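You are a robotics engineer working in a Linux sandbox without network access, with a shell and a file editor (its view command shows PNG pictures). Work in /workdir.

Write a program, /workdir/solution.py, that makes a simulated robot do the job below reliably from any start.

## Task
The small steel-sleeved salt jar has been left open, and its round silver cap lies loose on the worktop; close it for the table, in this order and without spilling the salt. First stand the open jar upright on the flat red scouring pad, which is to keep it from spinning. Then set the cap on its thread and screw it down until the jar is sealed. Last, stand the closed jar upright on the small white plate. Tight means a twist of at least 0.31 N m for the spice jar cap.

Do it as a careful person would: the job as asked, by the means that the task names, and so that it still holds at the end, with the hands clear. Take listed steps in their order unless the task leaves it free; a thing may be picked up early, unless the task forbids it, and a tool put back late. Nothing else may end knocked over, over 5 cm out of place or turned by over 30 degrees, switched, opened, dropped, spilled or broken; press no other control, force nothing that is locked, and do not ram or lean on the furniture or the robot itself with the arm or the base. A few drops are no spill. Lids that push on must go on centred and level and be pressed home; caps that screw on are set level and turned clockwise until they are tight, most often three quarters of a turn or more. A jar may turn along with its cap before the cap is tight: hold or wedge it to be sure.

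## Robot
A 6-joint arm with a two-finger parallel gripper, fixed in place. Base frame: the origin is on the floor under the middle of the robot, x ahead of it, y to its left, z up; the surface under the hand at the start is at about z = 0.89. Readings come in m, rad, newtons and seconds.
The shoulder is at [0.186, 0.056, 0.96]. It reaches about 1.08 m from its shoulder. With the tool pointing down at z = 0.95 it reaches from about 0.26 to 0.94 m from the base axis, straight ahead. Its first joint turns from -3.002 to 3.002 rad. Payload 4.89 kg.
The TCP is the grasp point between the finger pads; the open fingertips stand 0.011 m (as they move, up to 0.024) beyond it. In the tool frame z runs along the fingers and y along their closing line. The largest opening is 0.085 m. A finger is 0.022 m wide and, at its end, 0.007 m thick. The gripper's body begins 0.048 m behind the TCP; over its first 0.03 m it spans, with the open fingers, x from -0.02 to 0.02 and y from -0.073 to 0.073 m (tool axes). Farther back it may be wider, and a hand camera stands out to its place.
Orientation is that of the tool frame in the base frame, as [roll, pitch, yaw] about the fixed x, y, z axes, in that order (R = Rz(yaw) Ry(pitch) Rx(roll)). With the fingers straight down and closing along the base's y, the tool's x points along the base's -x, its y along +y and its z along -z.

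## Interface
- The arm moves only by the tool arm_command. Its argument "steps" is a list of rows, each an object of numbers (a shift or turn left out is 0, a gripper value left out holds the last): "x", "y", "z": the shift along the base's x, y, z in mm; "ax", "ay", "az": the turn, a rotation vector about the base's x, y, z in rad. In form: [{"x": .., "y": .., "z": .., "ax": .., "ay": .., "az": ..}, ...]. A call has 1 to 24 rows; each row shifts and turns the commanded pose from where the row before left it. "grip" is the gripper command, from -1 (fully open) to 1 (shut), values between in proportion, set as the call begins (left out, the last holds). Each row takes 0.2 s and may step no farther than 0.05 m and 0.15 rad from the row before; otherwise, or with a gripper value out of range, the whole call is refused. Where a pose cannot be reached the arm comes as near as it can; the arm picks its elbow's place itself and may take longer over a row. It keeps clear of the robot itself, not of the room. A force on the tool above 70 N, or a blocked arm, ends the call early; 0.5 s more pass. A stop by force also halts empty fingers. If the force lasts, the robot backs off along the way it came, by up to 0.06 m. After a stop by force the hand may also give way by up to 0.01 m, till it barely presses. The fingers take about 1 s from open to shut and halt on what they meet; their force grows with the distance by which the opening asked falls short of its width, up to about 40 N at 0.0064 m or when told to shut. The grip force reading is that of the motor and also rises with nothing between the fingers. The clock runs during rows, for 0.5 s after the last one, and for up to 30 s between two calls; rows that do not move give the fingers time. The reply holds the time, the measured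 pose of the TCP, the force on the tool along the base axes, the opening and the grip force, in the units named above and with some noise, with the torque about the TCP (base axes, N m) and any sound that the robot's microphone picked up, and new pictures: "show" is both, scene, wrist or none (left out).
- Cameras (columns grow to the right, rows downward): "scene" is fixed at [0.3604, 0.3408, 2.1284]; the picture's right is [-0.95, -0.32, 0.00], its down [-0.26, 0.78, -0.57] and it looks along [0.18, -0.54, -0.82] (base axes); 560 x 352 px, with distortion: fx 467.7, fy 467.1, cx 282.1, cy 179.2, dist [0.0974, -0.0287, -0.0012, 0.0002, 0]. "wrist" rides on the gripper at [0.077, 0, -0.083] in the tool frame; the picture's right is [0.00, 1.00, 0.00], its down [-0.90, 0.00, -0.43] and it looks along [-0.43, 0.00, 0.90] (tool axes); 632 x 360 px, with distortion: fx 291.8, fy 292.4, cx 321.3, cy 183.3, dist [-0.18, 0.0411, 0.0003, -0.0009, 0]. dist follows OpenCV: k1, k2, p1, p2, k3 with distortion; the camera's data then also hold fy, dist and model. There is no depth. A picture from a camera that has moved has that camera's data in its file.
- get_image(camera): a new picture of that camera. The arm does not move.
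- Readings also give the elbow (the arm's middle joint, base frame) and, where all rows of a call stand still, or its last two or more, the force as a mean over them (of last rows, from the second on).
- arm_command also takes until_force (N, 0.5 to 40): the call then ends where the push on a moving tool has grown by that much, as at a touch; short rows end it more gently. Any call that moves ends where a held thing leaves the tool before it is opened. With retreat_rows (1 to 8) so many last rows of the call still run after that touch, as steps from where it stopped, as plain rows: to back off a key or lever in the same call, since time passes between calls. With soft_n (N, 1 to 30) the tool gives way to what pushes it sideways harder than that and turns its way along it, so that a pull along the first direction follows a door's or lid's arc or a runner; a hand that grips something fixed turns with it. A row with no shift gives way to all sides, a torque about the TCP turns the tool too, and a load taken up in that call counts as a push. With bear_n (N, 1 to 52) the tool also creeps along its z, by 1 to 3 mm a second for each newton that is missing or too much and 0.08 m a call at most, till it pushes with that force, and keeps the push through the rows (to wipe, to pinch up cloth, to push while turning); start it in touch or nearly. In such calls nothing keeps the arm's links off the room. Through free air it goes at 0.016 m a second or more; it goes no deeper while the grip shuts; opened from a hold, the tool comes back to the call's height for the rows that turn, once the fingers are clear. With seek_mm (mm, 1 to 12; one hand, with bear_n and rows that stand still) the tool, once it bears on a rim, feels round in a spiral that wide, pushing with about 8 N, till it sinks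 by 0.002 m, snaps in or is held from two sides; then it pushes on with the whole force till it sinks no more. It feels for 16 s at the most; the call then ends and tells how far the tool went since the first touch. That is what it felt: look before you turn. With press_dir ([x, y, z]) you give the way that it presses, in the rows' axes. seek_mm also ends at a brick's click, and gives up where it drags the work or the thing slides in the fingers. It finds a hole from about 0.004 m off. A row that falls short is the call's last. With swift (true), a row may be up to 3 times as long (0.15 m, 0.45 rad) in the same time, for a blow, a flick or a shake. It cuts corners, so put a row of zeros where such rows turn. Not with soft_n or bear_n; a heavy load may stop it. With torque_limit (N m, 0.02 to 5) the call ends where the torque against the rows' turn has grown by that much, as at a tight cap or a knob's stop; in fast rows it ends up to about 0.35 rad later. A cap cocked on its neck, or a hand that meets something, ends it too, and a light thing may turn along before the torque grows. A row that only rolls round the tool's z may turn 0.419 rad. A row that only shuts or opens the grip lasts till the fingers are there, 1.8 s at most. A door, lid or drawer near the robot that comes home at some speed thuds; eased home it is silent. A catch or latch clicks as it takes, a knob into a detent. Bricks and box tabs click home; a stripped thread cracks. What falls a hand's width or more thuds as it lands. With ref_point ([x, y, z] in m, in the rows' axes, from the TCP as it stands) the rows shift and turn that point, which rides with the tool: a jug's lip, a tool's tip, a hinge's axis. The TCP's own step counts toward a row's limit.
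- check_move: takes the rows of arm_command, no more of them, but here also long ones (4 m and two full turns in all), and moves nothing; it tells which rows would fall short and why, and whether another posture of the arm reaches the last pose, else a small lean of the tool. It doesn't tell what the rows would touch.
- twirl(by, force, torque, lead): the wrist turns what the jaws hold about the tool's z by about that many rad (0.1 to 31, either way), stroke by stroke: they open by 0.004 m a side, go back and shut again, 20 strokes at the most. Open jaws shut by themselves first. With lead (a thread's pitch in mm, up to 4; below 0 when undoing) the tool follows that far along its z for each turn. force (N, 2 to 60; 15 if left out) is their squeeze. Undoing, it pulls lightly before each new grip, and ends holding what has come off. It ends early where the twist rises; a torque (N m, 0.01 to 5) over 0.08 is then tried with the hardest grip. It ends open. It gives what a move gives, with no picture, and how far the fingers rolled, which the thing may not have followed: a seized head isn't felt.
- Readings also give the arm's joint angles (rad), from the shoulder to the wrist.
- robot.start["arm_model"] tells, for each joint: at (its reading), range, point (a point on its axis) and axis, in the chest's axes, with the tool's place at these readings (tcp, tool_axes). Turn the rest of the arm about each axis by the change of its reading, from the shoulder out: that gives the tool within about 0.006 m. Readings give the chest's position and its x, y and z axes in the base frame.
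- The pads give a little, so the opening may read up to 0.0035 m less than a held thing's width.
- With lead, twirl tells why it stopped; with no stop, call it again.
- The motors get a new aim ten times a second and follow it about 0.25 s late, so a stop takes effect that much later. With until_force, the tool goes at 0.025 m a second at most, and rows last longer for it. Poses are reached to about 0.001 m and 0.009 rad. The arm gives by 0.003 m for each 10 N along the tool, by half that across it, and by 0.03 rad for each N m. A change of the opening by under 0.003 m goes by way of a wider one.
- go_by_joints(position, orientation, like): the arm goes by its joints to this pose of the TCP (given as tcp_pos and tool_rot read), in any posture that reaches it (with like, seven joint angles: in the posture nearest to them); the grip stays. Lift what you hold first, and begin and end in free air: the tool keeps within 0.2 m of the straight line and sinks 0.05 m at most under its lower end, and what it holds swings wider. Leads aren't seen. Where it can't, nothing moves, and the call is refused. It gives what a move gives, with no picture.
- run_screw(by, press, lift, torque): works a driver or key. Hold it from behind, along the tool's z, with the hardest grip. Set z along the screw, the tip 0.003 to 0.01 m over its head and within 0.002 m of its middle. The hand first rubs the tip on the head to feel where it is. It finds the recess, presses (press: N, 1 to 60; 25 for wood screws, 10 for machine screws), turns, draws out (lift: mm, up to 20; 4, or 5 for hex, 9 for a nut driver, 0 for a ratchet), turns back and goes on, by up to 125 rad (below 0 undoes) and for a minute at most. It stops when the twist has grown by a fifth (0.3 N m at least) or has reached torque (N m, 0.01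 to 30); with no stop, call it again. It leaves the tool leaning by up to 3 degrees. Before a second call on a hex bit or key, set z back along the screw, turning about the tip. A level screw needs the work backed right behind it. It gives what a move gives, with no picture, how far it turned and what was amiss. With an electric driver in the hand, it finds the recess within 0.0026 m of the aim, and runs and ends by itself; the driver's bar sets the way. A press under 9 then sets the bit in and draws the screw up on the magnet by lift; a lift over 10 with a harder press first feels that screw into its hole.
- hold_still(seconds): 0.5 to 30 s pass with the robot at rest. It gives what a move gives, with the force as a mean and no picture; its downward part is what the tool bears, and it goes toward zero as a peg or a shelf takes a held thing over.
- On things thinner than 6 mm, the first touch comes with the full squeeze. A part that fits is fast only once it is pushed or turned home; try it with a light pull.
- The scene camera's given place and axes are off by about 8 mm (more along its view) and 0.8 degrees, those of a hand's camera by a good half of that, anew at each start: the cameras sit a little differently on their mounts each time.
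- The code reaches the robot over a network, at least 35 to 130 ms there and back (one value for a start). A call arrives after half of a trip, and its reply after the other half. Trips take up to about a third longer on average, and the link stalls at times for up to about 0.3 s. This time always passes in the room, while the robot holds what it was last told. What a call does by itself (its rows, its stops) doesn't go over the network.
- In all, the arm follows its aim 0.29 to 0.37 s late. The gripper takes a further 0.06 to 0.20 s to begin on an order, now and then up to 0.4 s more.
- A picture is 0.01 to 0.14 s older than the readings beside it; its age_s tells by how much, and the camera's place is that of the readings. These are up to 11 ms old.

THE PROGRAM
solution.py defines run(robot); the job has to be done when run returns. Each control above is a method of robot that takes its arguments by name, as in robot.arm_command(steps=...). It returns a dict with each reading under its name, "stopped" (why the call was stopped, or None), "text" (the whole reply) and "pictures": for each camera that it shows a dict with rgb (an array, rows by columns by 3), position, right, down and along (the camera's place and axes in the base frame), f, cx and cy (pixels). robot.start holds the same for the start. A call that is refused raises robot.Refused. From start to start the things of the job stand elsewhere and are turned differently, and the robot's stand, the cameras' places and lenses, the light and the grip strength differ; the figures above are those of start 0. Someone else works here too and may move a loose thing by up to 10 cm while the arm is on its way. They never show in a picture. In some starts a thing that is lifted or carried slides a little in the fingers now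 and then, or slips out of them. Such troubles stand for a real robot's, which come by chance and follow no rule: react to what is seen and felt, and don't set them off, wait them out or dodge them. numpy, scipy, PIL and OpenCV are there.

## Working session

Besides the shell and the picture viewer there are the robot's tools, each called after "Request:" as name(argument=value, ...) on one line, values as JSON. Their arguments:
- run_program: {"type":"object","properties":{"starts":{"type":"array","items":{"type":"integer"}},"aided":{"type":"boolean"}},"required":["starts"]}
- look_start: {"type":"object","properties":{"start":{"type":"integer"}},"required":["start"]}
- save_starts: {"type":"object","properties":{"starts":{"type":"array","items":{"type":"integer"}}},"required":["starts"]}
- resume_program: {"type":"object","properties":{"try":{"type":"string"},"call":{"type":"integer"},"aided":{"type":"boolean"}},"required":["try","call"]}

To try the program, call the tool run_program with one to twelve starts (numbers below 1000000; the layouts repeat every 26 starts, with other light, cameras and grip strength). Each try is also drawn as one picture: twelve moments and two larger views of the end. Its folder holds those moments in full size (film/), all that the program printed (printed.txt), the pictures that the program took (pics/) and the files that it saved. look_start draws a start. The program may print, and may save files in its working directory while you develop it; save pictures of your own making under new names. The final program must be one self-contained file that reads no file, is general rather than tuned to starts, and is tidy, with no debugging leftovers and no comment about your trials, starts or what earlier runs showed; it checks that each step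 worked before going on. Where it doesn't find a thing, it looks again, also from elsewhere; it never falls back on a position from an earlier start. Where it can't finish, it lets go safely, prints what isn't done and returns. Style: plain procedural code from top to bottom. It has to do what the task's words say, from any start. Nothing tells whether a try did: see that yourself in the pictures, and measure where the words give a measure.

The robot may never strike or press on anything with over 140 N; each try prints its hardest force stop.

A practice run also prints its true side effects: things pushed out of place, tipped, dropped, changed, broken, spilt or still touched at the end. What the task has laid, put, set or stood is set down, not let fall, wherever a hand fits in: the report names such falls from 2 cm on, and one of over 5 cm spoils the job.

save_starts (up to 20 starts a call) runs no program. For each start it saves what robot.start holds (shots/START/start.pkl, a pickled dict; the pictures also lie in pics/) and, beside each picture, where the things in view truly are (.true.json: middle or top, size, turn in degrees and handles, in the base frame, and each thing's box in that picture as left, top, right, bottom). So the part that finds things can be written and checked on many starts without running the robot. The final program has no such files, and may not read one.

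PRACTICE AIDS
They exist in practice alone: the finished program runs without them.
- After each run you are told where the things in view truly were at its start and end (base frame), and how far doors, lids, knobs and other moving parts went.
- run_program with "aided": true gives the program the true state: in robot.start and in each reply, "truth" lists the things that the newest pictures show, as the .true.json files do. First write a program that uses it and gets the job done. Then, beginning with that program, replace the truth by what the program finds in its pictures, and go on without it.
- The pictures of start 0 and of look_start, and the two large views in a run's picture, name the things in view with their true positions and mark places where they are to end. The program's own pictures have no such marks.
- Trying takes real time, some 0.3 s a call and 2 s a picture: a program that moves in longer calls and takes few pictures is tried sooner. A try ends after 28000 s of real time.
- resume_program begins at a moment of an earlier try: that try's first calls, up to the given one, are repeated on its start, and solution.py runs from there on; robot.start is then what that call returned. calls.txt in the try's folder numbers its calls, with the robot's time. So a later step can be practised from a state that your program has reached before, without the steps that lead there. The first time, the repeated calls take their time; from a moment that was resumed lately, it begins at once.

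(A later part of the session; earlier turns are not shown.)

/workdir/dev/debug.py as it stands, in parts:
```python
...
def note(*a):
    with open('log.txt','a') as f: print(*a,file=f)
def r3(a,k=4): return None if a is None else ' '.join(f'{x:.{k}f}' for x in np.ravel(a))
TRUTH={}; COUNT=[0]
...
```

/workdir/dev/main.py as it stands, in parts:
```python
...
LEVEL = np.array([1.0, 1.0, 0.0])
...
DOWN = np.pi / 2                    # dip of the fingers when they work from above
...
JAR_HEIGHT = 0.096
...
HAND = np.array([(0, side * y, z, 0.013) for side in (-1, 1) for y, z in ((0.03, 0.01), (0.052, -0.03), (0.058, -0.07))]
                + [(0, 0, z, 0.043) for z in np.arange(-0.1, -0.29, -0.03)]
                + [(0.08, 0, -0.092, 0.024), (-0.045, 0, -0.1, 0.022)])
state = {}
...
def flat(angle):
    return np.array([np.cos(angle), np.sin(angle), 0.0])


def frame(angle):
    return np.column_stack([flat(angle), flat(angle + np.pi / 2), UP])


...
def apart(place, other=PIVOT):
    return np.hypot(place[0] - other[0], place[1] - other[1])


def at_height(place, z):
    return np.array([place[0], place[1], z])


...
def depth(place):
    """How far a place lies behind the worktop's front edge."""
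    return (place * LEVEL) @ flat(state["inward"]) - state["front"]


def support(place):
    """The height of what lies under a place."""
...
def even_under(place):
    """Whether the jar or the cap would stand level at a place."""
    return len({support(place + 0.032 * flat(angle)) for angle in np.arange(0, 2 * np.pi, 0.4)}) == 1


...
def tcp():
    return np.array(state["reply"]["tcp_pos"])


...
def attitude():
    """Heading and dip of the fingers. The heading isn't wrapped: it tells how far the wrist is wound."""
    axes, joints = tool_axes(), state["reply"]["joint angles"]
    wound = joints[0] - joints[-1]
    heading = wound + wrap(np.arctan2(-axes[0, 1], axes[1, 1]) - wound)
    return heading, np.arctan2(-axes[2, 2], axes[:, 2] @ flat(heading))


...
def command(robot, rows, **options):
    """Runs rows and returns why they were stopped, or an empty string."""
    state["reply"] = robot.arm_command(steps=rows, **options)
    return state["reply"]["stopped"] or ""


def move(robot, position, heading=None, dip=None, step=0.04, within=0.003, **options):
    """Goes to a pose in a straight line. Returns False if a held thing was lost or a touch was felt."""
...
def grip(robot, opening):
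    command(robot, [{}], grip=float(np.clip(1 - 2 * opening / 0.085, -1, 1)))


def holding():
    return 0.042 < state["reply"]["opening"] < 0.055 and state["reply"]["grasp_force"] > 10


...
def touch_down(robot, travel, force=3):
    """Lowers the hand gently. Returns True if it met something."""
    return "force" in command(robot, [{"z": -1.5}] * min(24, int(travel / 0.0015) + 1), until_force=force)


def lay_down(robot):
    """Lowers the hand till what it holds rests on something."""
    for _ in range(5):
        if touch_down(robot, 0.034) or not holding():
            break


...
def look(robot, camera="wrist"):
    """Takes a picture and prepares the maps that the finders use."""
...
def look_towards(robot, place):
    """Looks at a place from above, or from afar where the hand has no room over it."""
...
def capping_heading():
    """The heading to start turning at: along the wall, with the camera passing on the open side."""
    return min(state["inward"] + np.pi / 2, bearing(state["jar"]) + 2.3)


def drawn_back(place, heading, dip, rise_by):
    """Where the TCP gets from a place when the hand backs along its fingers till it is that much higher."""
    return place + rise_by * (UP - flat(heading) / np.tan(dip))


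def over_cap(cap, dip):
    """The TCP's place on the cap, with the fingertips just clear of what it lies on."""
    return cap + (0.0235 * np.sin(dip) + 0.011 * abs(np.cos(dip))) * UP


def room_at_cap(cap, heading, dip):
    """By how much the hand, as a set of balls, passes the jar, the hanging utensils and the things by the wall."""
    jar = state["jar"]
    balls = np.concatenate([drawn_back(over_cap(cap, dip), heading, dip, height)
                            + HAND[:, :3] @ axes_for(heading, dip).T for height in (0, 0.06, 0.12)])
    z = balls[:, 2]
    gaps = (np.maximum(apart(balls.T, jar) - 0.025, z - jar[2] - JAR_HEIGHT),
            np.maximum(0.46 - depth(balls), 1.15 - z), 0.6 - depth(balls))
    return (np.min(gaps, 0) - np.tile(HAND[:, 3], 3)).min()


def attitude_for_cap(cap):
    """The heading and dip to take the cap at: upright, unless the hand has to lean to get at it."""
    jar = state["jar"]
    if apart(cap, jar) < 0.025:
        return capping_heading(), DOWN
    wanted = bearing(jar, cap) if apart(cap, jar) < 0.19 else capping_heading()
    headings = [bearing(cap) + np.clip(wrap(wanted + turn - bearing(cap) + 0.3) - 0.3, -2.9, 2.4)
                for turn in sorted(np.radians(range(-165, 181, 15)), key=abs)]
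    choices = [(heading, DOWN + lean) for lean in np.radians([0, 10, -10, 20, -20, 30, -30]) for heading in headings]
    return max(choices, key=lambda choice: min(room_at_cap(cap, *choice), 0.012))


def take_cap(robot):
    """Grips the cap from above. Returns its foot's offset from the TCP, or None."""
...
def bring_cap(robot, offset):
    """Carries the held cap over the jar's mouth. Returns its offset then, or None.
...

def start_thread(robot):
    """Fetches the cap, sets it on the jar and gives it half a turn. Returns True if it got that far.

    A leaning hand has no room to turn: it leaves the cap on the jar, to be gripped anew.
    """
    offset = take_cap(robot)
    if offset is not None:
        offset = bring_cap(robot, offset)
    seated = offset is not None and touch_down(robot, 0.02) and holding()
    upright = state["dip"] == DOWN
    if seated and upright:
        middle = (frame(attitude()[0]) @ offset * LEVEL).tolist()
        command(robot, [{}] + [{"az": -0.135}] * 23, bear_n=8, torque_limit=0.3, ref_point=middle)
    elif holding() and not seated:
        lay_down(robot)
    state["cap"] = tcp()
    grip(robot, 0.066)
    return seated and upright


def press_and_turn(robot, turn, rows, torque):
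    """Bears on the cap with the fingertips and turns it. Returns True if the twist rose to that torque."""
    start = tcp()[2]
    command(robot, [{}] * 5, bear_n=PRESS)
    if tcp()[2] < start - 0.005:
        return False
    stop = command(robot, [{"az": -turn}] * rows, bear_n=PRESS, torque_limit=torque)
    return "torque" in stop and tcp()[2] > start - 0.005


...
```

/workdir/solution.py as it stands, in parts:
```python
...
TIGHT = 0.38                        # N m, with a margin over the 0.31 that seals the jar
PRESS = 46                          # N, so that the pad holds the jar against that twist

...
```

```bash
cd /workdir/dev; python3 - <<'E'
s=open('main.py').read()
def rep(a,b):
    global s
    assert s.count(a)==1,(s.count(a),a)
    s=s.replace(a,b)
a=s.index('def start_thread'); b=s.index('def press_and_turn')
s=s[:a]+'''def lifts_jar(robot):
    """Raises the held cap a little. If the jar's weight comes with it, it is on its thread already."""
    command(robot, [{"z": 3}] * 3 + [{}] * 10)
    return state["reply"]["ft_force"][2] < -1.1


def start_thread(robot):
    """Fetches the cap and sets it on the jar; an upright hand also gives it half a turn. Returns True if it sits."""
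    offset = take_cap(robot)
    threaded = offset is not None and apart(tcp(), state["jar"]) < 0.025 and lifts_jar(robot)
    if offset is not None and not threaded:
        offset = bring_cap(robot, offset)
    seated = offset is not None and touch_down(robot, 0.02) and holding()
    if seated and not threaded and state["dip"] == DOWN:
        middle = (frame(attitude()[0]) @ offset * LEVEL).tolist()
        command(robot, [{}] + [{"az": -0.135}] * 23, bear_n=8, torque_limit=0.3, ref_point=middle)
    elif holding() and not seated:
        lay_down(robot)
    state["cap"] = tcp()
    grip(robot, 0.066)
    return seated


'''+s[b:]
rep('''    """By how much the hand, as a set of balls, passes the jar, the hanging utensils and the things by the wall."""
''','''    """How well the hand passes the jar, the hanging utensils, the things by the wall and the pad's edge."""
''')
rep('''    return (np.min(gaps, 0) - np.tile(HAND[:, 3], 3)).min()
''','''    tips = cap + np.array([(x, y, 0) for x in (-0.012, 0.012) for y in (-0.04, 0.04)]) @ frame(heading).T
    on_edge = max(map(support, tips)) > support(cap)
    return min((np.min(gaps, 0) - np.tile(HAND[:, 3], 3)).min(), 0.012) - 0.008 * on_edge
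''')
rep('''key=lambda choice: min(room_at_cap(cap, *choice), 0.012))''','''key=lambda choice: room_at_cap(cap, *choice))''')
open('main.py','w').write(s)
E
cat > inject2.py <<'E'

# ---- fault injection (dev only): the cap is first laid at a random place behind or beside the jar, or on it
RNG=np.random.default_rng(); DONE=[]
_st,_afc=start_thread,attitude_for_cap
def start_thread(robot):
    global attitude_for_cap
    if not DONE:
        DONE.append(1); jar=state['jar']; inw=flat(state['inward']); al=flat(state['inward']+np.pi/2)
        first=state['cap']; mode=RNG.uniform()
        if mode<0.35:
            off=bring_cap(robot,take_cap(robot)); e=RNG.choice([0,0.003,0.006,0.01])
            note('    INJECT on the mouth',e)
            if off is not None:
                move(robot,tcp()+e*flat(RNG.uniform(0,6.3)),within=0.001); touch_down(robot,0.02); state['cap']=tcp(); grip(robot,0.066)
            return False
        for _ in range(500):
            t=jar+(RNG.uniform(0.39,0.52)-depth(jar))*inw+RNG.uniform(-0.13,0.13)*al
            t[2]=support(t)
            if apart(t,jar)>0.085 and even_under(t) and (t-first)@al<0.07 and room_at_cap(t,*_afc(t))>0.003: break
        h,d=_afc(t); note('    INJECT',r3(t),'depth',r3(depth(t)),'jar',r3(jar),np.degrees([h,d]))
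        attitude_for_cap=lambda cap:(h,d)
        off=take_cap(robot); attitude_for_cap=_afc
        if off is not None:
            move(robot,drawn_back(tcp(),h,d,0.125),step=0.025)
            move(robot,drawn_back(over_cap(t,d),h,d,0.125),step=0.025)
            move(robot,drawn_back(over_cap(t,d),h,d,0.01),step=0.02)
            lay_down(robot); grip(robot,0.066)
            move(robot,drawn_back(tcp(),h,d,0.125),step=0.025)
        return False
    return _st(robot)
E
awk 'length>120' main.py; cat main.py debug.py inject2.py > ../solution.py
```

```text
(no output)
```

Request:
run_program(starts=[600,601,602,603,604,605,606,608], aided=true)

```text
start 600: the program ran to its end; ended at 350 s after 221 calls; force stops 0; side effects: none; picture: runs/050_start600/film.png
truly, at the start (base frame, m): rock salt jar middle [0.948, -0.014, 0.938], turned 104.0 degrees; scouring pad middle [0.461, -0.149, 0.895], turned -67.0 degrees; side plate middle [0.673, -0.383, 0.9], turned -122.0 degrees; spice jar cap middle [0.59, -0.08, 0.897], turned -90.0 degrees; ladle middle [0.843, -0.064, 1.326], turned -38.0 degrees; serving spoon middle [0.846, -0.101, 1.323], turned -38.0 degrees; narrow turner middle [0.844, -0.149, 1.327], turned -38.0 degrees; wide turner middle [0.846, -0.194, 1.32], turned -38.0 degrees; mug middle [0.68, 0.12, 0.937], turned 110.0 degrees; wooden spatula middle [0.845, -0.245, 1.285], turned -38.0 degrees; palm scrubber middle [0.836, -0.282, 1.36], turned -150.0 degrees; palm scrubber middle [0.854, -0.313, 1.352], turned -150.0 degrees; sesame pinch pot middle [0.86, 0.11, 0.913], turned -90.0 degrees
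truly, at the end (base frame, m): rock salt jar middle [0.672, -0.382, 0.944], turned 76.0 degrees; scouring pad middle [0.462, -0.151, 0.895], turned -67.0 degrees; side plate middle [0.673, -0.383, 0.9], turned -122.0 degrees; spice jar cap middle [0.672, -0.382, 1.0], turned 74.0 degrees; wooden spatula middle [0.845, -0.245, 1.285], turned -38.0 degrees; wide turner middle [0.846, -0.194, 1.32], turned -38.0 degrees; mug middle [0.68, 0.12, 0.937], turned 110.0 degrees; palm scrubber middle [0.836, -0.282, 1.36], turned -150.0 degrees
truly, parts that move: pepper mill head turns from 0 (shut) to 360 (open) degrees: 0 at the start, 0 to 0 on the way, 0 at the end; sesame mill head turns from 0 (shut) to 360 (open) degrees: -0 at the start, -0 to -0 on the way, -0 at the end; cutlery drawer slides from 0 (shut) to 420 (open) mm: 0 at the start, 0 to 0 on the way, 0 at the end
The jar is closed and stands on the plate.

start 601: the program ran to its end; ended at 282 s after 176 calls; force stops 0; side effects: none; picture: runs/050_start601/film.png
truly, at the start (base frame, m): rock salt jar middle [0.936, -0.07, 0.938], turned -100.0 degrees; scouring pad middle [0.441, -0.284, 0.895], turned 91.0 degrees; side plate middle [0.767, -0.571, 0.9], turned -150.0 degrees; mug middle [0.68, 0.07, 0.937], turned 110.0 degrees; spice jar cap middle [0.59, -0.13, 0.897], turned -90.0 degrees; cereal bowl middle [0.69, 0.27, 0.921], turned -90.0 degrees; ladle middle [0.843, -0.114, 1.326], turned -38.0 degrees; tumbler middle [0.8, 0.18, 0.936], turned -90.0 degrees; serving spoon middle [0.846, -0.151, 1.323], turned -38.0 degrees
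truly, at the end (base frame, m): rock salt jar middle [0.765, -0.57, 0.944], turned -143.0 degrees; scouring pad middle [0.439, -0.286, 0.895], turned 90.0 degrees; side plate middle [0.767, -0.571, 0.9], turned -150.0 degrees; spice jar cap middle [0.765, -0.57, 1.0], turned 46.0 degrees; rubber glove middle [0.84, -0.549, 1.285], its own corners [[0.772, -0.511, 1.217], [0.775, -0.53, 1.226], [0.899, -0.584, 1.149], [0.875, -0.557, 1.449]], 15% lying open; wooden spatula middle [0.845, -0.295, 1.285], turned -38.0 degrees; rubber glove middle [0.862, -0.536, 1.285], its own corners [[0.796, -0.494, 1.217], [0.827, -0.529, 1.448], [0.926, -0.561, 1.149], [0.905, -0.543, 1.234]], 16% lying open; cotton glove middle [0.835, -0.434, 1.342], its own corners [[0.781, -0.384, 1.339], [0.797, -0.415, 1.267], [0.872, -0.476, 1.265], [0.861, -0.447, 1.436]], 22% lying open; palm scrubber middle [0.854, -0.363, 1.352], turned -150.0 degrees; palm scrubber middle [0.836, -0.332, 1.36], turned -150.0 degrees; wide turner middle [0.846, -0.244, 1.32], turned -38.0 degrees; cotton glove middle [0.867, -0.43, 1.342], its own corners [[0.83, -0.388, 1.265], [0.841, -0.417, 1.436], [0.921, -0.48, 1.339], [0.905, -0.449, 1.267]], 23% lying open; slotted wooden block middle [0.98, -0.475, 0.985], turned -90.0 degrees; sesame mill head middle [0.99, -0.306, 1.053], turned to -0.0 degrees (shut 0.0, open 360.0); narrow turner middle [0.844, -0.199, 1.327], turned -38.0 degrees; sesame mill middle [0.99, -0.306, 0.959], turned -90.0 degrees
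truly, parts that move: pepper mill head turns from 0 (shut) to 360 (open) degrees: 0 at the start, 0 to 0 on the way, 0 at the end; cutlery drawer slides from 0 (shut) to 420 (open) mm: 0 at the start, 0 to 0 on the way, 0 at the end; sesame mill head turns from 0 (shut) to 360 (open) degrees: -0 at the start, -0 to -0 on the way, -0 at the end; small tongs arm turns from 0 (shut) to 3 (open) degrees: -0 at the start, -0 to -0 on the way, -0 at the end
The jar is closed and stands on the plate.

start 602: the program ran to its end; ended at 254 s after 163 calls; force stops 0; side effects: none; picture: runs/050_start602/film.png
truly, at the start (base frame, m): rock salt jar middle [0.908, -0.046, 0.938], turned -65.0 degrees; scouring pad middle [0.75, -0.185, 0.895], turned 165.0 degrees; side plate middle [0.429, -0.462, 0.9], turned 128.0 degrees; wooden spatula middle [0.795, -0.245, 1.285], turned -38.0 degrees; wide turner middle [0.796, -0.194, 1.32], turned -38.0 degrees; spice jar cap middle [0.54, -0.08, 0.897], turned -90.0 degrees; palm scrubber middle [0.786, -0.282, 1.36], turned -150.0 degrees; narrow turner middle [0.794, -0.149, 1.327], turned -38.0 degrees; palm scrubber middle [0.804, -0.313, 1.352], turned -150.0 degrees; cotton glove middle [0.785, -0.384, 1.342], its own corners [[0.731, -0.334, 1.339], [0.747, -0.365, 1.267], [0.822, -0.426, 1.265], [0.811, -0.397, 1.436]], 22% lying open; serving spoon middle [0.796, -0.101, 1.323], turned -38.0 degrees; cotton glove middle [0.817, -0.38, 1.342], its own corners [[0.78, -0.338, 1.265], [0.791, -0.367, 1.436], [0.871, -0.43, 1.339], [0.855, -0.399, 1.267]], 23% lying open; ladle middle [0.793, -0.064, 1.326], turned -38.0 degrees; rubber glove middle [0.79, -0.499, 1.285], its own corners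 [[0.722, -0.461, 1.217], [0.725, -0.48, 1.226], [0.849, -0.534, 1.149], [0.825, -0.507, 1.449]], 15% lying open; rubber glove middle [0.812, -0.486, 1.285], its own corners [[0.746, -0.444, 1.217], [0.777, -0.479, 1.448], [0.876, -0.511, 1.149], [0.855, -0.493, 1.234]], 16% lying open
truly, at the end (base frame, m): rock salt jar middle [0.432, -0.463, 0.944], turned -121.0 degrees; scouring pad middle [0.752, -0.187, 0.895], turned 165.0 degrees; side plate middle [0.429, -0.462, 0.9], turned 128.0 degrees; spice jar cap middle [0.432, -0.463, 1.0], turned -39.0 degrees
truly, parts that move: pepper mill head turns from 0 (shut) to 360 (open) degrees: 0 at the start, 0 to 0 on the way, 0 at the end; sesame mill head turns from 0 (shut) to 360 (open) degrees: -0 at the start, -0 to -0 on the way, -0 at the end
The jar is closed and stands on the plate.

start 603: the program ran to its end; ended at 330 s after 210 calls; force stops 0; side effects: none; picture: runs/050_start603/film.png
truly, at the start (base frame, m): rock salt jar middle [0.885, -0.143, 0.938], turned -58.0 degrees; scouring pad middle [0.421, -0.315, 0.895], turned 70.0 degrees; side plate middle [0.597, -0.613, 0.9], turned -107.0 degrees; spice jar cap middle [0.54, -0.18, 0.897], turned -90.0 degrees; wooden spatula middle [0.795, -0.345, 1.285], turned -38.0 degrees; wide turner middle [0.796, -0.294, 1.32], turned -38.0 degrees; narrow turner middle [0.794, -0.249, 1.327], turned -38.0 degrees; palm scrubber middle [0.786, -0.382, 1.36], turned -150.0 degrees; serving spoon middle [0.796, -0.201, 1.323], turned -38.0 degrees; ladle middle [0.793, -0.164, 1.326], turned -38.0 degrees; palm scrubber middle [0.804, -0.413, 1.352], turned -150.0 degrees; cotton glove middle [0.785, -0.484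, 1.342], its own corners [[0.731, -0.434, 1.339], [0.747, -0.465, 1.267], [0.822, -0.526, 1.265], [0.811, -0.497, 1.436]], 22% lying open
truly, at the end (base frame, m): rock salt jar middle [0.596, -0.612, 0.944], turned -81.0 degrees; scouring pad middle [0.422, -0.317, 0.895], turned 70.0 degrees; side plate middle [0.597, -0.613, 0.9], turned -107.0 degrees; spice jar cap middle [0.596, -0.612, 1.0], turned 51.0 degrees; wooden spatula middle [0.795, -0.345, 1.285], turned -38.0 degrees; rubber glove middle [0.79, -0.599, 1.285], its own corners [[0.722, -0.561, 1.217], [0.725, -0.58, 1.226], [0.849, -0.634, 1.149], [0.825, -0.607, 1.449]], 15% lying open; cotton glove middle [0.785, -0.484, 1.342], its own corners [[0.731, -0.434, 1.339], [0.747, -0.465, 1.267], [0.822, -0.526, 1.265], [0.811, -0.497, 1.436]], 22% lying open; palm scrubber middle [0.786, -0.382, 1.36], turned -150.0 degrees; wide turner middle [0.796, -0.294, 1.32], turned -38.0 degrees; rubber glove middle [0.812, -0.586, 1.285], its own corners [[0.746, -0.544, 1.217], [0.777, -0.579, 1.448], [0.876, -0.611, 1.149], [0.855, -0.593, 1.234]], 16% lying open; palm scrubber middle [0.804, -0.413, 1.352], turned -150.0 degrees
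truly, parts that move: kitchen scale tare button slides from 0 (shut) to 2 (open) mm: -0 at the start, -0 to -0 on the way, -0 at the end; pepper mill head turns from 0 (shut) to 360 (open) degrees: 0 at the start, 0 to 0 on the way, 0 at the end; sesame mill head turns from 0 (shut) to 360 (open) degrees: -0 at the start, -0 to -0 on the way, -0 at the end; small tongs arm turns from 0 (shut) to 3 (open) degrees: -0 at the start, -0 to -0 on the way, -0 at the end
The jar is closed and stands on the plate.

start 604: the program ran to its end; ended at 260 s after 156 calls; force stops 0; side effects: none; picture: runs/050_start604/film.png
truly, at the start (base frame, m): rock salt jar middle [0.936, -0.148, 0.938], turned -80.0 degrees; scouring pad middle [0.456, -0.321, 0.895], turned -8.0 degrees; side plate middle [0.515, -0.575, 0.9], turned 107.0 degrees; spice jar cap middle [0.59, -0.18, 0.897], turned -90.0 degrees; narrow turner middle [0.844, -0.249, 1.327], turned -38.0 degrees; serving spoon middle [0.846, -0.201, 1.323], turned -38.0 degrees; ladle middle [0.843, -0.164, 1.326], turned -38.0 degrees; wide turner middle [0.846, -0.294, 1.32], turned -38.0 degrees; wooden spatula middle [0.845, -0.345, 1.285], turned -38.0 degrees; mug middle [0.68, 0.02, 0.937], turned 110.0 degrees; palm scrubber middle [0.836, -0.382, 1.36], turned -150.0 degrees; palm scrubber middle [0.854, -0.413, 1.352], turned -150.0 degrees; cotton glove middle [0.835, -0.484, 1.342], its own corners [[0.781, -0.434, 1.339], [0.797, -0.465, 1.267], [0.872, -0.526, 1.265], [0.861, -0.497, 1.436]], 22% lying open
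truly, at the end (base frame, m): rock salt jar middle [0.515, -0.575, 0.944], turned -121.0 degrees; scouring pad middle [0.457, -0.322, 0.895], turned -8.0 degrees; side plate middle [0.515, -0.575, 0.9], turned 107.0 degrees; spice jar cap middle [0.515, -0.575, 1.0], turned 43.0 degrees
truly, parts that move: kitchen scale tare button slides from 0 (shut) to 2 (open) mm: -0 at the start, -0 to -0 on the way, -0 at the end; pepper mill head turns from 0 (shut) to 360 (open) degrees: 0 at the start, 0 to 0 on the way, 0 at the end; sesame mill head turns from 0 (shut) to 360 (open) degrees: -0 at the start, -0 to -0 on the way, -0 at the end
The jar is closed and stands on the plate.

start 605: the program ran to its end; ended at 278 s after 172 calls; force stops 0; side effects: none; picture: runs/050_start605/film.png
truly, at the start (base frame, m): rock salt jar middle [0.69, -0.674, 0.938], turned 101.0 degrees; scouring pad middle [0.309, -0.556, 0.895], turned 73.0 degrees; side plate middle [0.176, -0.876, 0.9], turned -21.0 degrees; rubber glove middle [0.241, -0.877, 1.285], its own corners [[0.22, -0.801, 1.217], [0.209, -0.817, 1.226], [0.258, -0.942, 1.149], [0.26, -0.907, 1.449]], 15% lying open; rubber glove middle [0.266, -0.883, 1.285], its own corners [[0.25, -0.806, 1.217], [0.246, -0.853, 1.448], [0.293, -0.945, 1.149], [0.291, -0.918, 1.234]], 16% lying open; filter tap lever middle [0.059, -1.162, 1.116], turned to -0.0 degrees (shut 0.0, open 35.0); spoon middle [0.168, -1.126, 1.002], turned -142.0 degrees
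truly, at the end (base frame, m): rock salt jar middle [0.175, -0.873, 0.944], turned 63.0 degrees; scouring pad middle [0.313, -0.565, 0.895], turned 73.0 degrees; side plate middle [0.176, -0.876, 0.9], turned -21.0 degrees; spice jar cap middle [0.175, -0.873, 1.0], turned -54.0 degrees; rubber glove middle [0.241, -0.877, 1.285], its own corners [[0.22, -0.801, 1.217], [0.209, -0.817, 1.226], [0.258, -0.942, 1.149], [0.26, -0.907, 1.449]], 15% lying open; rubber glove middle [0.266, -0.883, 1.285], its own corners [[0.25, -0.806, 1.217], [0.246, -0.853, 1.448], [0.293, -0.945, 1.149], [0.291, -0.918, 1.234]], 16% lying open; wooden spatula middle [0.424, -0.7, 1.285], turned -83.0 degrees; cotton glove middle [0.319, -0.791, 1.342], its own corners [[0.316, -0.718, 1.339], [0.306, -0.751, 1.267], [0.316, -0.847, 1.265], [0.329, -0.819, 1.436]], 22% lying open; palm scrubber middle [0.383, -0.754, 1.352], turned 165.0 degrees; palm scrubber middle [0.392, -0.72, 1.36], turned 165.0 degrees; slotted wooden block middle [0.393, -0.923, 0.985], turned -135.0 degrees; cotton glove middle [0.344, -0.811, 1.342], its own corners [[0.348, -0.755, 1.265], [0.335, -0.783, 1.436], [0.347, -0.885, 1.339], [0.358, -0.851, 1.267]], 23% lying open; wide turner middle [0.461, -0.665, 1.32], turned -83.0 degrees; sesame mill head middle [0.519, -0.811, 1.053], turned to -0.0 degrees (shut 0.0, open 360.0); sesame mill middle [0.519, -0.811, 0.959], turned -135.0 degrees; narrow turner middle [0.492, -0.632, 1.327], turned -83.0 degrees
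truly, parts that move: filter tap lever turns from 0 (shut) to 35 (open) degrees: -0 at the start, -0 to -0 on the way, -0 at the end; pepper mill head turns from 0 (shut) to 360 (open) degrees: 0 at the start, 0 to 0 on the way, 0 at the end; sesame mill head turns from 0 (shut) to 360 (open) degrees: -0 at the start, -0 to -0 on the way, -0 at the end; small tongs arm turns from 0 (shut) to 3 (open) degrees: -0 at the start, -0 to -0 on the way, -0 at the end; long tongs arm turns from 0 (shut) to 4 (open) degrees: -0 at the start, -0 to -0 on the way, -0 at the end
The jar is closed and stands on the plate.

start 606: the program ran to its end; ended at 244 s after 156 calls; force stops 0; side effects: none; picture: runs/050_start606/film.png
truly, at the start (base frame, m): rock salt jar middle [0.948, -0.064, 0.938], turned -92.0 degrees; scouring pad middle [0.648, -0.337, 0.895], turned -23.0 degrees; side plate middle [0.746, -0.551, 0.9], turned -59.0 degrees; wide turner middle [0.796, -0.194, 1.32], turned -38.0 degrees; narrow turner middle [0.794, -0.149, 1.327], turned -38.0 degrees; serving spoon middle [0.796, -0.101, 1.323], turned -38.0 degrees; spice jar cap middle [0.54, -0.08, 0.897], turned -90.0 degrees; wooden spatula middle [0.795, -0.245, 1.285], turned -38.0 degrees; ladle middle [0.793, -0.064, 1.326], turned -38.0 degrees; palm scrubber middle [0.786, -0.282, 1.36], turned -150.0 degrees; palm scrubber middle [0.804, -0.313, 1.352], turned -150.0 degrees; cotton glove middle [0.785, -0.384, 1.342], its own corners [[0.731, -0.334, 1.339], [0.747, -0.365, 1.267], [0.822, -0.426, 1.265], [0.811, -0.397, 1.436]], 22% lying open; mug middle [0.63, 0.12, 0.937], turned 110.0 degrees; cotton glove middle [0.817, -0.38, 1.342], its own corners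 [[0.78, -0.338, 1.265], [0.791, -0.367, 1.436], [0.871, -0.43, 1.339], [0.855, -0.399, 1.267]], 23% lying open
truly, at the end (base frame, m): rock salt jar middle [0.748, -0.55, 0.944], turned -107.0 degrees; scouring pad middle [0.647, -0.345, 0.895], turned -24.0 degrees; side plate middle [0.746, -0.551, 0.9], turned -59.0 degrees; spice jar cap middle [0.748, -0.55, 1.0], turned -4.0 degrees; rubber glove middle [0.79, -0.5, 1.285], its own corners [[0.722, -0.461, 1.217], [0.725, -0.48, 1.226], [0.849, -0.534, 1.149], [0.825, -0.508, 1.449]], 15% lying open; rubber glove middle [0.812, -0.487, 1.285], its own corners [[0.746, -0.444, 1.217], [0.777, -0.479, 1.448], [0.876, -0.512, 1.149], [0.855, -0.494, 1.234]], 16% lying open; wooden spatula middle [0.795, -0.245, 1.285], turned -38.0 degrees; cotton glove middle [0.785, -0.384, 1.342], its own corners [[0.731, -0.334, 1.339], [0.747, -0.365, 1.267], [0.822, -0.426, 1.265], [0.811, -0.397, 1.436]], 22% lying open; palm scrubber middle [0.804, -0.313, 1.352], turned -150.0 degrees; slotted wooden block middle [0.93, -0.425, 0.985], turned -90.0 degrees; palm scrubber middle [0.786, -0.282, 1.36], turned -150.0 degrees; cotton glove middle [0.817, -0.38, 1.342], its own corners [[0.78, -0.338, 1.265], [0.791, -0.367, 1.436], [0.871, -0.43, 1.339], [0.855, -0.399, 1.267]], 23% lying open; wide turner middle [0.796, -0.194, 1.32], turned -38.0 degrees; sesame mill head middle [0.94, -0.257, 1.053], turned to -0.0 degrees (shut 0.0, open 360.0); sesame mill middle [0.94, -0.257, 0.959], turned -90.0 degrees; narrow turner middle [0.794, -0.149, 1.327], turned -38.0 degrees
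truly, parts that move: sesame mill head turns from 0 (shut) to 360 (open) degrees: -0 at the start, -0 to -0 on the way, -0 at the end; pepper mill head turns from 0 (shut) to 360 (open) degrees: 0 at the start, 0 to 0 on the way, 0 at the end; small tongs arm turns from 0 (shut) to 3 (open) degrees: -0 at the start, -0 to -0 on the way, -0 at the end
The jar is closed and stands on the plate.

start 608: the program ran to its end; ended at 261 s after 164 calls; force stops 0; side effects: none; picture: runs/050_start608/film.png
truly, at the start (base frame, m): rock salt jar middle [0.937, -0.096, 0.938], turned 133.0 degrees; scouring pad middle [0.724, -0.427, 0.895], turned -17.0 degrees; side plate middle [0.481, -0.491, 0.9], turned 21.0 degrees; mug middle [0.63, 0.07, 0.937], turned 110.0 degrees; ladle middle [0.793, -0.114, 1.326], turned -38.0 degrees; cereal bowl middle [0.64, 0.27, 0.921], turned -90.0 degrees; serving spoon middle [0.796, -0.151, 1.323], turned -38.0 degrees; tumbler middle [0.75, 0.18, 0.936], turned -90.0 degrees; spice jar cap middle [0.54, -0.13, 0.897], turned -90.0 degrees; narrow turner middle [0.794, -0.199, 1.327], turned -38.0 degrees; sesame pinch pot middle [0.81, 0.06, 0.913], turned -90.0 degrees; kitchen scale tare button middle [0.604, 0.405, 0.909], slid to -0.0 (shut 0.0, open 0.002)
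truly, at the end (base frame, m): rock salt jar middle [0.479, -0.492, 0.944], turned 96.0 degrees; scouring pad middle [0.723, -0.43, 0.895], turned -17.0 degrees; side plate middle [0.481, -0.491, 0.9], turned 21.0 degrees; spice jar cap middle [0.479, -0.492, 1.0], turned -13.0 degrees
truly, parts that move: kitchen scale tare button slides from 0 (shut) to 2 (open) mm: -0 at the start, -0 to -0 on the way, -0 at the end; sesame mill head turns from 0 (shut) to 360 (open) degrees: -0 at the start, -0 to -0 on the way, -0 at the end; pepper mill head turns from 0 (shut) to 360 (open) degrees: 0 at the start, 0 to 0 on the way, 0 at the end; cutlery drawer slides from 0 (shut) to 420 (open) mm: 0 at the start, 0 to 0 on the way, 0 at the end; strip light switch turns from -5 (shut) to 5 (open) degrees: 5 at the start, 5 to 5 on the way, 5 at the end; small tongs arm turns from 0 (shut) to 3 (open) degrees: -0 at the start, -0 to -0 on the way, -0 at the end; long tongs arm turns from 0 (shut) to 4 (open) degrees: -0 at the start, -0 to -0 on the way, -0 at the end
The jar is closed and stands on the plate.
```

```bash
cd /workdir; python3 dev/sum.py 050 | cut -c1-420; grep -H "INJECT\|lifts_jar" runs/050_start*/log.txt | cut -c1-170
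```

```text
050_start600 t=350.3 pics=68 ang=260.0 Gj touch@15 slid25@16 slid35@18 Gj slid23@26 Gj Gc Gc [265.2 tighten stopped in row 3: the held thing left the tool; the commande] TQ23 TQ3 Gj slid8@66
050_start601 t=282.1 pics=60 ang=259.0 Gj slid13@16 Gc [114.8 bring_cap.m stopped in row 3: the held thing left the tool; the commande] Gc TQ17 TQ3 Gj slid18@44 Gj slid12@50
050_start602 t=253.8 pics=54 ang=260.0 Gj Gc Gc [160.4 tighten stopped in row 3: the held thing left the tool; the commande] TQ23 TQ3 Gj
050_start603 t=329.7 pics=71 ang=260.0 Gj touch@17 slid23@18 slid28@21 Gj Gc [157.2 start_thread.m stopped in row 15: the held thing left the tool; the command] Gc TQ18 TQ3 Gj touch@57 slid29@58 Gj
050_start604 t=259.4 pics=53 ang=260.0 Gj Gc Gc [184.4 tighten stopped in row 3: the held thing left the tool; the commande] TQ23 TQ3 Gj
050_start605 t=278.1 pics=55 ang=263.0 Gj Gc Gc [168.1 tighten stopped in row 3: the held thing left the tool; the commande] TQ24 [198.7 tighten stopped in row 3: the held thing left the tool; the commande] [200.0 tighten stopped in row 3: the held thing left the tool; the commande] TQ3 TQ3 pad moved 6mm@pic40 Gj
050_start606 t=243.6 pics=51 ang=259.0 Gj Gc Gc TQ17 TQ3 pad moved 7mm@pic37 Gj
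050_start608 t=260.6 pics=54 ang=268.0 Gj slid4@23 Gc Gc [183.5 tighten stopped in row 3: the held thing left the tool; the commande] TQ23 TQ3 Gj
runs/050_start600/log.txt:    INJECT 0.7990 -0.2062 0.8900 depth 0.4629 jar 0.4597 -0.1501 0.8990 [-181.74584577  120.        ]
runs/050_start601/log.txt:    INJECT on the mouth 0.006
runs/050_start602/log.txt:    INJECT 0.8018 -0.0653 0.8900 depth 0.5068 jar 0.7068 -0.1833 0.8990 [ 6.15145479 60.        ]
runs/050_start603/log.txt:    INJECT 0.7650 -0.4359 0.8900 depth 0.4650 jar 0.4209 -0.3151 0.8990 [-197.88932137  120.        ]
runs/050_start604/log.txt:    INJECT 0.8407 -0.3585 0.8900 depth 0.4907 jar 0.4561 -0.3241 0.8990 [30. 60.]
runs/050_start605/log.txt:    INJECT 0.4340 -0.6743 0.8900 depth 0.4878 jar 0.3097 -0.5594 0.8990 [-12.7428087  60.       ]
runs/050_start606/log.txt:    INJECT on the mouth 0.01
runs/050_start606/log.txt:145.7 lifts_jar n13 | 0.6443 -0.3299 1.0291 | 1.568 1.569 | F 0.3 0.3 -0.1 Tz 0.0 w 0.0502 g 20.7 q7 -2.283 
runs/050_start608/log.txt:    INJECT 0.7559 -0.5438 0.8900 depth 0.4509 jar 0.6809 -0.4243 0.8990 [32.12611402 70.        ]
```

```bash
cd /workdir; grep "tighten\|press_and\|start_thread" runs/050_start605/log.txt | tail -32 | cut -c1-175; echo; grep -A12 "114.8 bring" runs/050_start601/log.txt | cut -c1-175; echo;  grep -A8 "157.2 start" runs/050_start603/log.txt | cut -c1-175
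```

```text
155.4 tighten.g n1 | 0.3081 -0.5601 1.0537 | 0.486 1.573 | F 0.1 0.8 0.7 Tz 0.02 w 0.0299 g 0.0 q7 -1.859 
156.7 tighten.m n3 | 0.3111 -0.5589 1.0410 | 0.494 1.573 | F -0.6 0.2 -0.4 Tz -0.03 w 0.0299 g 0.0 q7 -1.862 
158.6 tighten.t n12 | 0.3112 -0.5592 1.0360 | 0.494 1.573 | F 0.4 -0.4 1.4 Tz -0.01 w 0.0299 g 0.0 q7 -1.862 stopped in row 7: the force on the tool changed by as much as was 
160.4 press_and_turn n5 | 0.3112 -0.5599 1.0343 | 0.494 1.571 | F 1.0 3.3 44.4 Tz -0.01 w 0.0318 g 6.3 q7 -1.862 
166.7 press_and_turn n24 | 0.3104 -0.5614 1.0322 | -1.907 1.557 | F -2.9 0.6 46.2 Tz 0.04 w 0.032 g 11.7 q7 0.538 
168.1 tighten n3 | 0.3110 -0.5588 1.0377 | -1.910 1.569 | F 0.6 -0.4 -0.9 Tz -0.03 w 0.0302 g 0.0 q7 0.539 stopped in row 3: the held thing left the tool; the commanded pose i
169.4 tighten n3 | 0.3110 -0.5587 1.0729 | -1.910 1.567 | F -0.1 -0.1 -0.2 Tz 0.01 w 0.0302 g 0.0 q7 0.539 
170.9 tighten.g n1 | 0.3110 -0.5587 1.0729 | -1.910 1.567 | F 0.0 -0.6 -0.2 Tz 0.01 w 0.0663 g 0.0 q7 0.539 
172.1 tighten.m n2 | 0.3110 -0.5585 1.0541 | -1.910 1.576 | F -0.1 -0.3 0.7 Tz -0.04 w 0.0663 g 0.1 q7 0.538 
177.2 tighten.m n22 | 0.3109 -0.5587 1.0543 | 0.494 1.573 | F 0.1 -0.5 0.2 Tz -0.01 w 0.0663 g 0.0 q7 -1.862 
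  pic 38 tighten wrist
179.3 tighten.g n1 | 0.3109 -0.5587 1.0543 | 0.492 1.573 | F 0.9 0.3 0.4 Tz 0.02 w 0.0305 g 0.1 q7 -1.862 
180.7 tighten.m n3 | 0.3109 -0.5602 1.0412 | 0.492 1.573 | F 0.4 -0.4 -0.9 Tz -0.02 w 0.0305 g 0.1 q7 -1.862 
183.0 tighten.t n12 | 0.3109 -0.5605 1.0344 | 0.492 1.571 | F -0.3 0.8 1.6 Tz -0.02 w 0.0305 g 0.5 q7 -1.862 stopped in row 9: the force on the tool changed by as much as was 
185.5 press_and_turn n5 | 0.3101 -0.5597 1.0327 | 0.492 1.571 | F -2.0 4.6 44.3 Tz 0.01 w 0.0292 g 6.4 q7 -1.862 
190.9 press_and_turn n24 | 0.3109 -0.5632 0.9839 | -1.742 1.547 | F -1.1 1.0 9.1 Tz -0.08 w 0.087 g 3.2 q7 0.374 stopped in row 24: the torque grew by the amount asked; the co
197.2 tighten.g n1 | 0.3104 -0.5634 0.9880 | -1.738 1.545 | F -0.1 0.1 9.5 Tz -0.01 w 0.0847 g 4.9 q7 0.37 
198.7 tighten n3 | 0.3112 -0.5625 1.0171 | -1.738 1.545 | F 0.2 -0.2 7.0 Tz 0.01 w 0.0706 g 2.9 q7 0.372 stopped in row 3: the held thing left the tool; the commanded pose is 
200.0 tighten n3 | 0.3111 -0.5624 1.0325 | -1.739 1.546 | F 1.7 0.3 0.4 Tz -0.02 w 0.0734 g 1.4 q7 0.372 stopped in row 3: the held thing left the tool; the commanded pose is 
200.9 tighten.g n1 | 0.3113 -0.5622 1.0317 | -1.737 1.545 | F -0.5 0.0 -0.1 Tz -0.01 w 0.0661 g 0.1 q7 0.372 
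202.2 tighten.m n3 | 0.3115 -0.5621 1.0543 | -1.739 1.568 | F 0.2 -1.3 0.0 Tz 0.01 w 0.0661 g 0.1 q7 0.368 
207.0 tighten.m n20 | 0.3114 -0.5621 1.0543 | 0.487 1.573 | F 0.2 0.5 0.1 Tz 0.0 w 0.0661 g 0.1 q7 -1.857 
  pic 39 tighten wrist
209.2 tighten.g n1 | 0.3114 -0.5621 1.0543 | 0.487 1.573 | F 0.1 -0.1 -0.7 Tz -0.02 w 0.0304 g 0.1 q7 -1.857 
210.6 tighten.m n3 | 0.3111 -0.5634 1.0405 | 0.493 1.573 | F 0.1 0.7 -0.3 Tz -0.01 w 0.0304 g 0.2 q7 -1.862 
212.9 tighten.t n12 | 0.3111 -0.5639 1.0325 | 0.493 1.573 | F 0.8 -0.8 0.6 Tz -0.02 w 0.0307 g 0.4 q7 -1.862 stopped in row 9: the force on the tool changed by as much as was 
215.3 press_and_turn n5 | 0.3109 -0.5640 1.0316 | 0.495 1.574 | F -1.0 1.7 43.4 Tz 0.0 w 0.0313 g 6.6 q7 -1.864 
216.3 press_and_turn n24 | 0.3119 -0.5644 1.0319 | 0.463 1.571 | F 0.2 1.9 4.5 Tz -0.03 w 0.0302 g 1.0 q7 -1.833 stopped in row 3: the torque grew by the amount asked; the com
218.0 press_and_turn n5 | 0.3110 -0.5648 1.0311 | 0.473 1.576 | F -2.8 6.4 45.3 Tz 0.02 w 0.0317 g 7.7 q7 -1.843 
219.1 press_and_turn n8 | 0.3113 -0.5656 1.0319 | 0.463 1.576 | F 0.1 0.8 5.4 Tz 0.0 w 0.0298 g 1.1 q7 -1.833 stopped in row 3: the torque grew by the amount asked; the comman
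220.4 tighten n3 | 0.3111 -0.5652 1.0670 | 0.461 1.578 | F 0.1 -1.4 -0.3 Tz -0.02 w 0.0297 g 0.1 q7 -1.831 
221.9 tighten.g n1 | 0.3111 -0.5652 1.0669 | 0.461 1.576 | F 0.3 -0.6 0.1 Tz 0.0 w 0.0658 g 0.1 q7 -1.831 

114.8 bring_cap.m n3 | 0.5707 -0.1486 0.9339 | 1.575 1.569 | F 0.1 -0.7 0.1 Tz 0.0 w 0.0 g 31.9 q7 -2.114 stopped in row 3: the held thing left the tool; the commanded pose is
    INJECT on the mouth 0.006
116.5 rise.m n5 | 0.5718 -0.1487 1.0602 | 1.575 1.569 | F -0.2 -0.3 0.0 Tz -0.02 w 0.0 g 32.0 q7 -2.114 
121.2 look_towards.m n20 | 0.4247 -0.2711 1.1196 | -0.639 1.556 | F -0.1 0.2 0.9 Tz -0.02 w 0.0 g 32.0 q7 -0.302 
    T cap 0.591 -0.130 0.897 -101.0 0
  pic 31 look_towards wrist
     find_pad  0.4408 -0.2842 1.5909 
124.7 sight_jar.m n12 | 0.4586 -0.1649 1.0591 | -1.713 0.869 | F 0.1 0.7 0.2 Tz 0.02 w 0.0 g 31.7 q7 1.302 
  pic 32 sight_jar wrist
     find JAR 0.4413 -0.2842 0.8990 fit 0.73
     follow_jar  0.4413 -0.2842 0.8990 
     clear_heading  -1.7981 
128.7 look_towards.m n15 | 0.5643 -0.1250 1.1209 | -0.245 1.550 | F 0.0 -0.3 0.3 Tz -0.01 w 0.0 g 32.4 q7 -0.26 

157.2 start_thread.m n15 | 0.6967 -0.4124 1.0396 | -3.459 2.095 | F -0.3 0.1 -0.5 Tz 0.01 w 0.0 g 24.7 q7 2.686 stopped in row 15: the held thing left the tool; the commanded 
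159.6 start_thread.m n8 | 0.7596 -0.4337 0.9264 | -3.459 2.095 | F -0.1 -0.5 -0.7 Tz -0.01 w 0.0 g 25.1 q7 2.73 
162.0 lay_down.t n23 | 0.7595 -0.4337 0.9161 | -3.459 2.095 | F 0.1 -0.1 0.5 Tz 0.04 w 0.0 g 25.7 q7 2.73 stopped in row 9: the force on the tool changed by as much as was ask
164.0 start_thread.g n1 | 0.7604 -0.4345 0.9163 | -3.459 2.093 | F 0.3 1.3 0.5 Tz -0.01 w 0.0667 g 0.1 q7 2.73 
166.1 start_thread.m n7 | 0.6913 -0.4119 1.0395 | -3.459 2.098 | F -0.8 0.4 -0.2 Tz 0.0 w 0.0667 g 0.0 q7 2.681 
167.2 rise.m n2 | 0.6909 -0.4121 1.0605 | -3.458 2.091 | F 0.2 -0.3 -0.8 Tz 0.01 w 0.0667 g 0.0 q7 2.679 
172.9 look_towards.m n24 | 0.4067 -0.3009 1.1209 | -0.718 1.559 | F -0.6 0.6 0.2 Tz -0.02 w 0.0667 g 0.0 q7 -0.3 
173.8 look_towards.m n1 | 0.4064 -0.3006 1.1211 | -0.718 1.561 | F 0.8 0.3 1.0 Tz 0.0 w 0.0667 g 0.0 q7 -0.298 
    T cap 0.658 -0.395 0.897 -101.0 0
```

```bash
cd /workdir; python3 - <<'E'
import glob,re,numpy as np
n=0;bad=[];rows=[]
for f in sorted(glob.glob('runs/0[2-5]*_start*/log.txt')):
    if 'PRESS = 46' not in open(f.replace('log.txt','solution.py')).read(): continue
    L=[l for l in open(f) if ' press_and_turn ' in l]
    if not L: continue
    n+=1
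    for a,b in zip(L,L[1:]):
        if ' n5 ' in a and ' n5 ' not in b:
            pa,pb=[np.array(x.split('|')[1].split(),float) for x in (a,b)]
            Fa=np.array(a.split('|')[3].split()[1:4],float)
            w=float(b.split(' w ')[1].split()[0])
            rows.append((np.hypot(*Fa[:2]),1000*np.hypot(*(pb-pa)[:2]),w))
            if w>0.036 or pb[2]<pa[2]-0.005: bad.append((f,a[:120],b[:150]))
print(n,len(rows)); r=np.array(rows); print(np.percentile(r,[10,50,90,99],axis=0))
for b in bad: print(*b,sep='\n  ')
E
```

```text
74 157
[[2.41908989 0.89442719 0.02896   ]
 [3.72155881 1.42126704 0.0298    ]
 [5.14528955 2.51958043 0.03044   ]
 [5.98761512 3.70326198 0.0337    ]]
runs/050_start605/log.txt
  185.5 press_and_turn n5 | 0.3101 -0.5597 1.0327 | 0.492 1.571 | F -2.0 4.6 44.3 Tz 0.01 w 0.0292 g 6.4 q7 -1.862 

  190.9 press_and_turn n24 | 0.3109 -0.5632 0.9839 | -1.742 1.547 | F -1.1 1.0 9.1 Tz -0.08 w 0.087 g 3.2 q7 0.374 stopped in row 24: the torque grew by
```

```bash
cd /workdir; grep -n "" runs/050_start605/log.txt | awk -F: '/ tighten\.|press_and|T (cap|jar|pad)|find CAP/' | sed -n '/15[0-9]\.[0-9] tighten/,/213\./p' | grep "T \|find\|press" | cut -c1-140 | head -24; python3 - <<'E'
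import glob,re,numpy as np
rows=[]
for f in sorted(glob.glob('/workdir/runs/0[2-5]*_start*/log.txt')):
    if 'PRESS = 46' not in open(f.replace('log.txt','solution.py')).read(): continue
    A=open(f).read().split('\n'); cap=None; st=int(f.split('start')[-1].split('/')[0])
    for i,l in enumerate(A):
        if l.startswith('    T cap'): cap=np.array(l.split()[2:4],float)
        if ' press_and_turn n24' in l:
            a=A[i-1]; t=A[i-2]; pt,pa,pb=[np.array(x.split('|')[1].split(),float) for x in (t,a,l)]
            ha,hb=[float(x.split('|')[2].split()[0]) for x in (a,l)]
            Fa=np.array(a.split('|')[3].split()[1:4],float)
            rows.append((st%26,ha-hb,*(1000*(pt[:2]-cap)),*(1000*(pb-pt)[:2]),*Fa[:2],float(l.split(' w ')[1].split()[0]),np.degrees(1.5708-float(l.split('|')[2].split()[1]))))
r=np.array(rows); np.set_printoptions(precision=2,suppress=True,linewidth=150)
print(np.percentile(r,[1,10,50,90,99],axis=0)); print(r[r[:,0]==7])
E
```

```text
170:    T cap 0.310 -0.560 1.006 -135.0 0
172:     find CAP 0.3106 -0.5591 0.9960 fit 0.72
176:160.4 press_and_turn n5 | 0.3112 -0.5599 1.0343 | 0.494 1.571 | F 1.0 3.3 44.4 Tz -0.01 w 0.0318 g 6.3 q7 -1.862 
177:166.7 press_and_turn n24 | 0.3104 -0.5614 1.0322 | -1.907 1.557 | F -2.9 0.6 46.2 Tz 0.04 w 0.032 g 11.7 q7 0.538 
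183:    T jar 0.311 -0.560 0.947 78.0 0
184:    T pad 0.310 -0.557 0.894 73.0 0
185:    T cap 0.311 -0.560 1.004 88.0 0
187:     find CAP 0.3110 -0.5596 0.9960 fit 0.74
191:185.5 press_and_turn n5 | 0.3101 -0.5597 1.0327 | 0.492 1.571 | F -2.0 4.6 44.3 Tz 0.01 w 0.0292 g 6.4 q7 -1.862 
192:190.9 press_and_turn n24 | 0.3109 -0.5632 0.9839 | -1.742 1.547 | F -1.1 1.0 9.1 Tz -0.08 w 0.087 g 3.2 q7 0.374 stopped in row 24: the 
199:    T jar 0.312 -0.563 0.947 77.0 0
200:    T pad 0.311 -0.559 0.894 73.0 0
201:    T cap 0.312 -0.563 1.003 -37.0 0
203:     find CAP 0.3112 -0.5634 0.9960 fit 0.77
207:215.3 press_and_turn n5 | 0.3109 -0.5640 1.0316 | 0.495 1.574 | F -1.0 1.7 43.4 Tz 0.0 w 0.0313 g 6.6 q7 -1.864 
208:216.3 press_and_turn n24 | 0.3119 -0.5644 1.0319 | 0.463 1.571 | F 0.2 1.9 4.5 Tz -0.03 w 0.0302 g 1.0 q7 -1.833 stopped in row 3: the t
209:218.0 press_and_turn n5 | 0.3110 -0.5648 1.0311 | 0.473 1.576 | F -2.8 6.4 45.3 Tz 0.02 w 0.0317 g 7.7 q7 -1.843 
210:219.1 press_and_turn n8 | 0.3113 -0.5656 1.0319 | 0.463 1.576 | F 0.1 0.8 5.4 Tz 0.0 w 0.0298 g 1.1 q7 -1.833 stopped in row 3: the torq
213:    T jar 0.314 -0.571 0.947 74.0 0
214:    T pad 0.313 -0.565 0.894 73.0 0
215:    T cap 0.314 -0.571 1.003 -43.0 0
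247:    T jar 0.315 -0.571 0.969 74.0 0
248:    T pad 0.313 -0.565 0.895 73.0 0
249:    T cap 0.315 -0.571 1.024 -43.0 0
[[ 0.    0.03 -1.54 -1.24 -0.31 -3.25 -4.84  0.38  0.03 -0.15]
 [ 2.    1.5  -0.9  -0.9   0.52 -2.68 -3.66  1.42  0.03  0.16]
 [12.    1.55  0.1   0.1   1.6  -1.5  -2.    2.7   0.03  0.5 ]
 [23.    2.17  1.    1.    2.58 -0.3  -1.    3.9   0.03  0.62]
 [24.18  2.4   1.5   1.78  3.41  0.34 -0.15  5.02  0.04  0.89]]
[[ 7.    1.56 -0.8   0.6   0.8  -3.2  -0.4   3.7   0.03  0.62]
 [ 7.    2.4   1.2   0.8  -0.8  -2.2   1.    3.3   0.03  0.79]
 [ 7.    2.23 -0.1  -0.5   0.   -2.7  -2.    4.6   0.09  1.36]
 [ 7.    0.03 -0.9  -0.9   0.8  -0.5  -1.    1.7   0.03 -0.01]]
```

```bash
cd /workdir/dev; cat > inject3.py <<'E'

# ---- fault injection (dev only): the cap is let fall on its way over the jar, again and again
RNG=np.random.default_rng(); DONE=[]
_st=start_thread
def start_thread(robot):
    if len(DONE)>=5: 
        if len(DONE)==5:
            DONE.append(1); off=take_cap(robot); off=bring_cap(robot,off); note('    INJECT on the mouth')
            touch_down(robot,0.02); state['cap']=tcp(); grip(robot,0.066); return False
        return _st(robot)
    DONE.append(1); jar=state['jar']
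    off=take_cap(robot)
    if off is None: grip(robot,0.066); return False
    h,d=attitude()[0],state['dip']; over=jar[2]+JAR_HEIGHT+0.016-off[2]
    move(robot,drawn_back(tcp(),h,d,max(0.02,over-tcp()[2])),step=0.025)
    r=RNG.choice([0.012,0.025,0.04,0.052,0.09]); a=capping_heading()+RNG.uniform(-0.5,0.5)*(r>0.05)
    move(robot,at_height(jar+r*flat(a),over),capping_heading() if d==DOWN else h)
    state['cap']=tcp(); grip(robot,0.066); command(robot,[{}]*8); look_towards(robot,jar); look(robot,'scene')
    c=TRUTH['cap']; note('    INJECT drop',r,'->',r3(np.array(c['centre'])-jar,3),'tilt',c['tilt'],'depth',r3(depth(np.array(c['centre'])),2))
    return False
E
cat main.py debug.py inject3.py > ../solution.py
```

```text
(no output)
```

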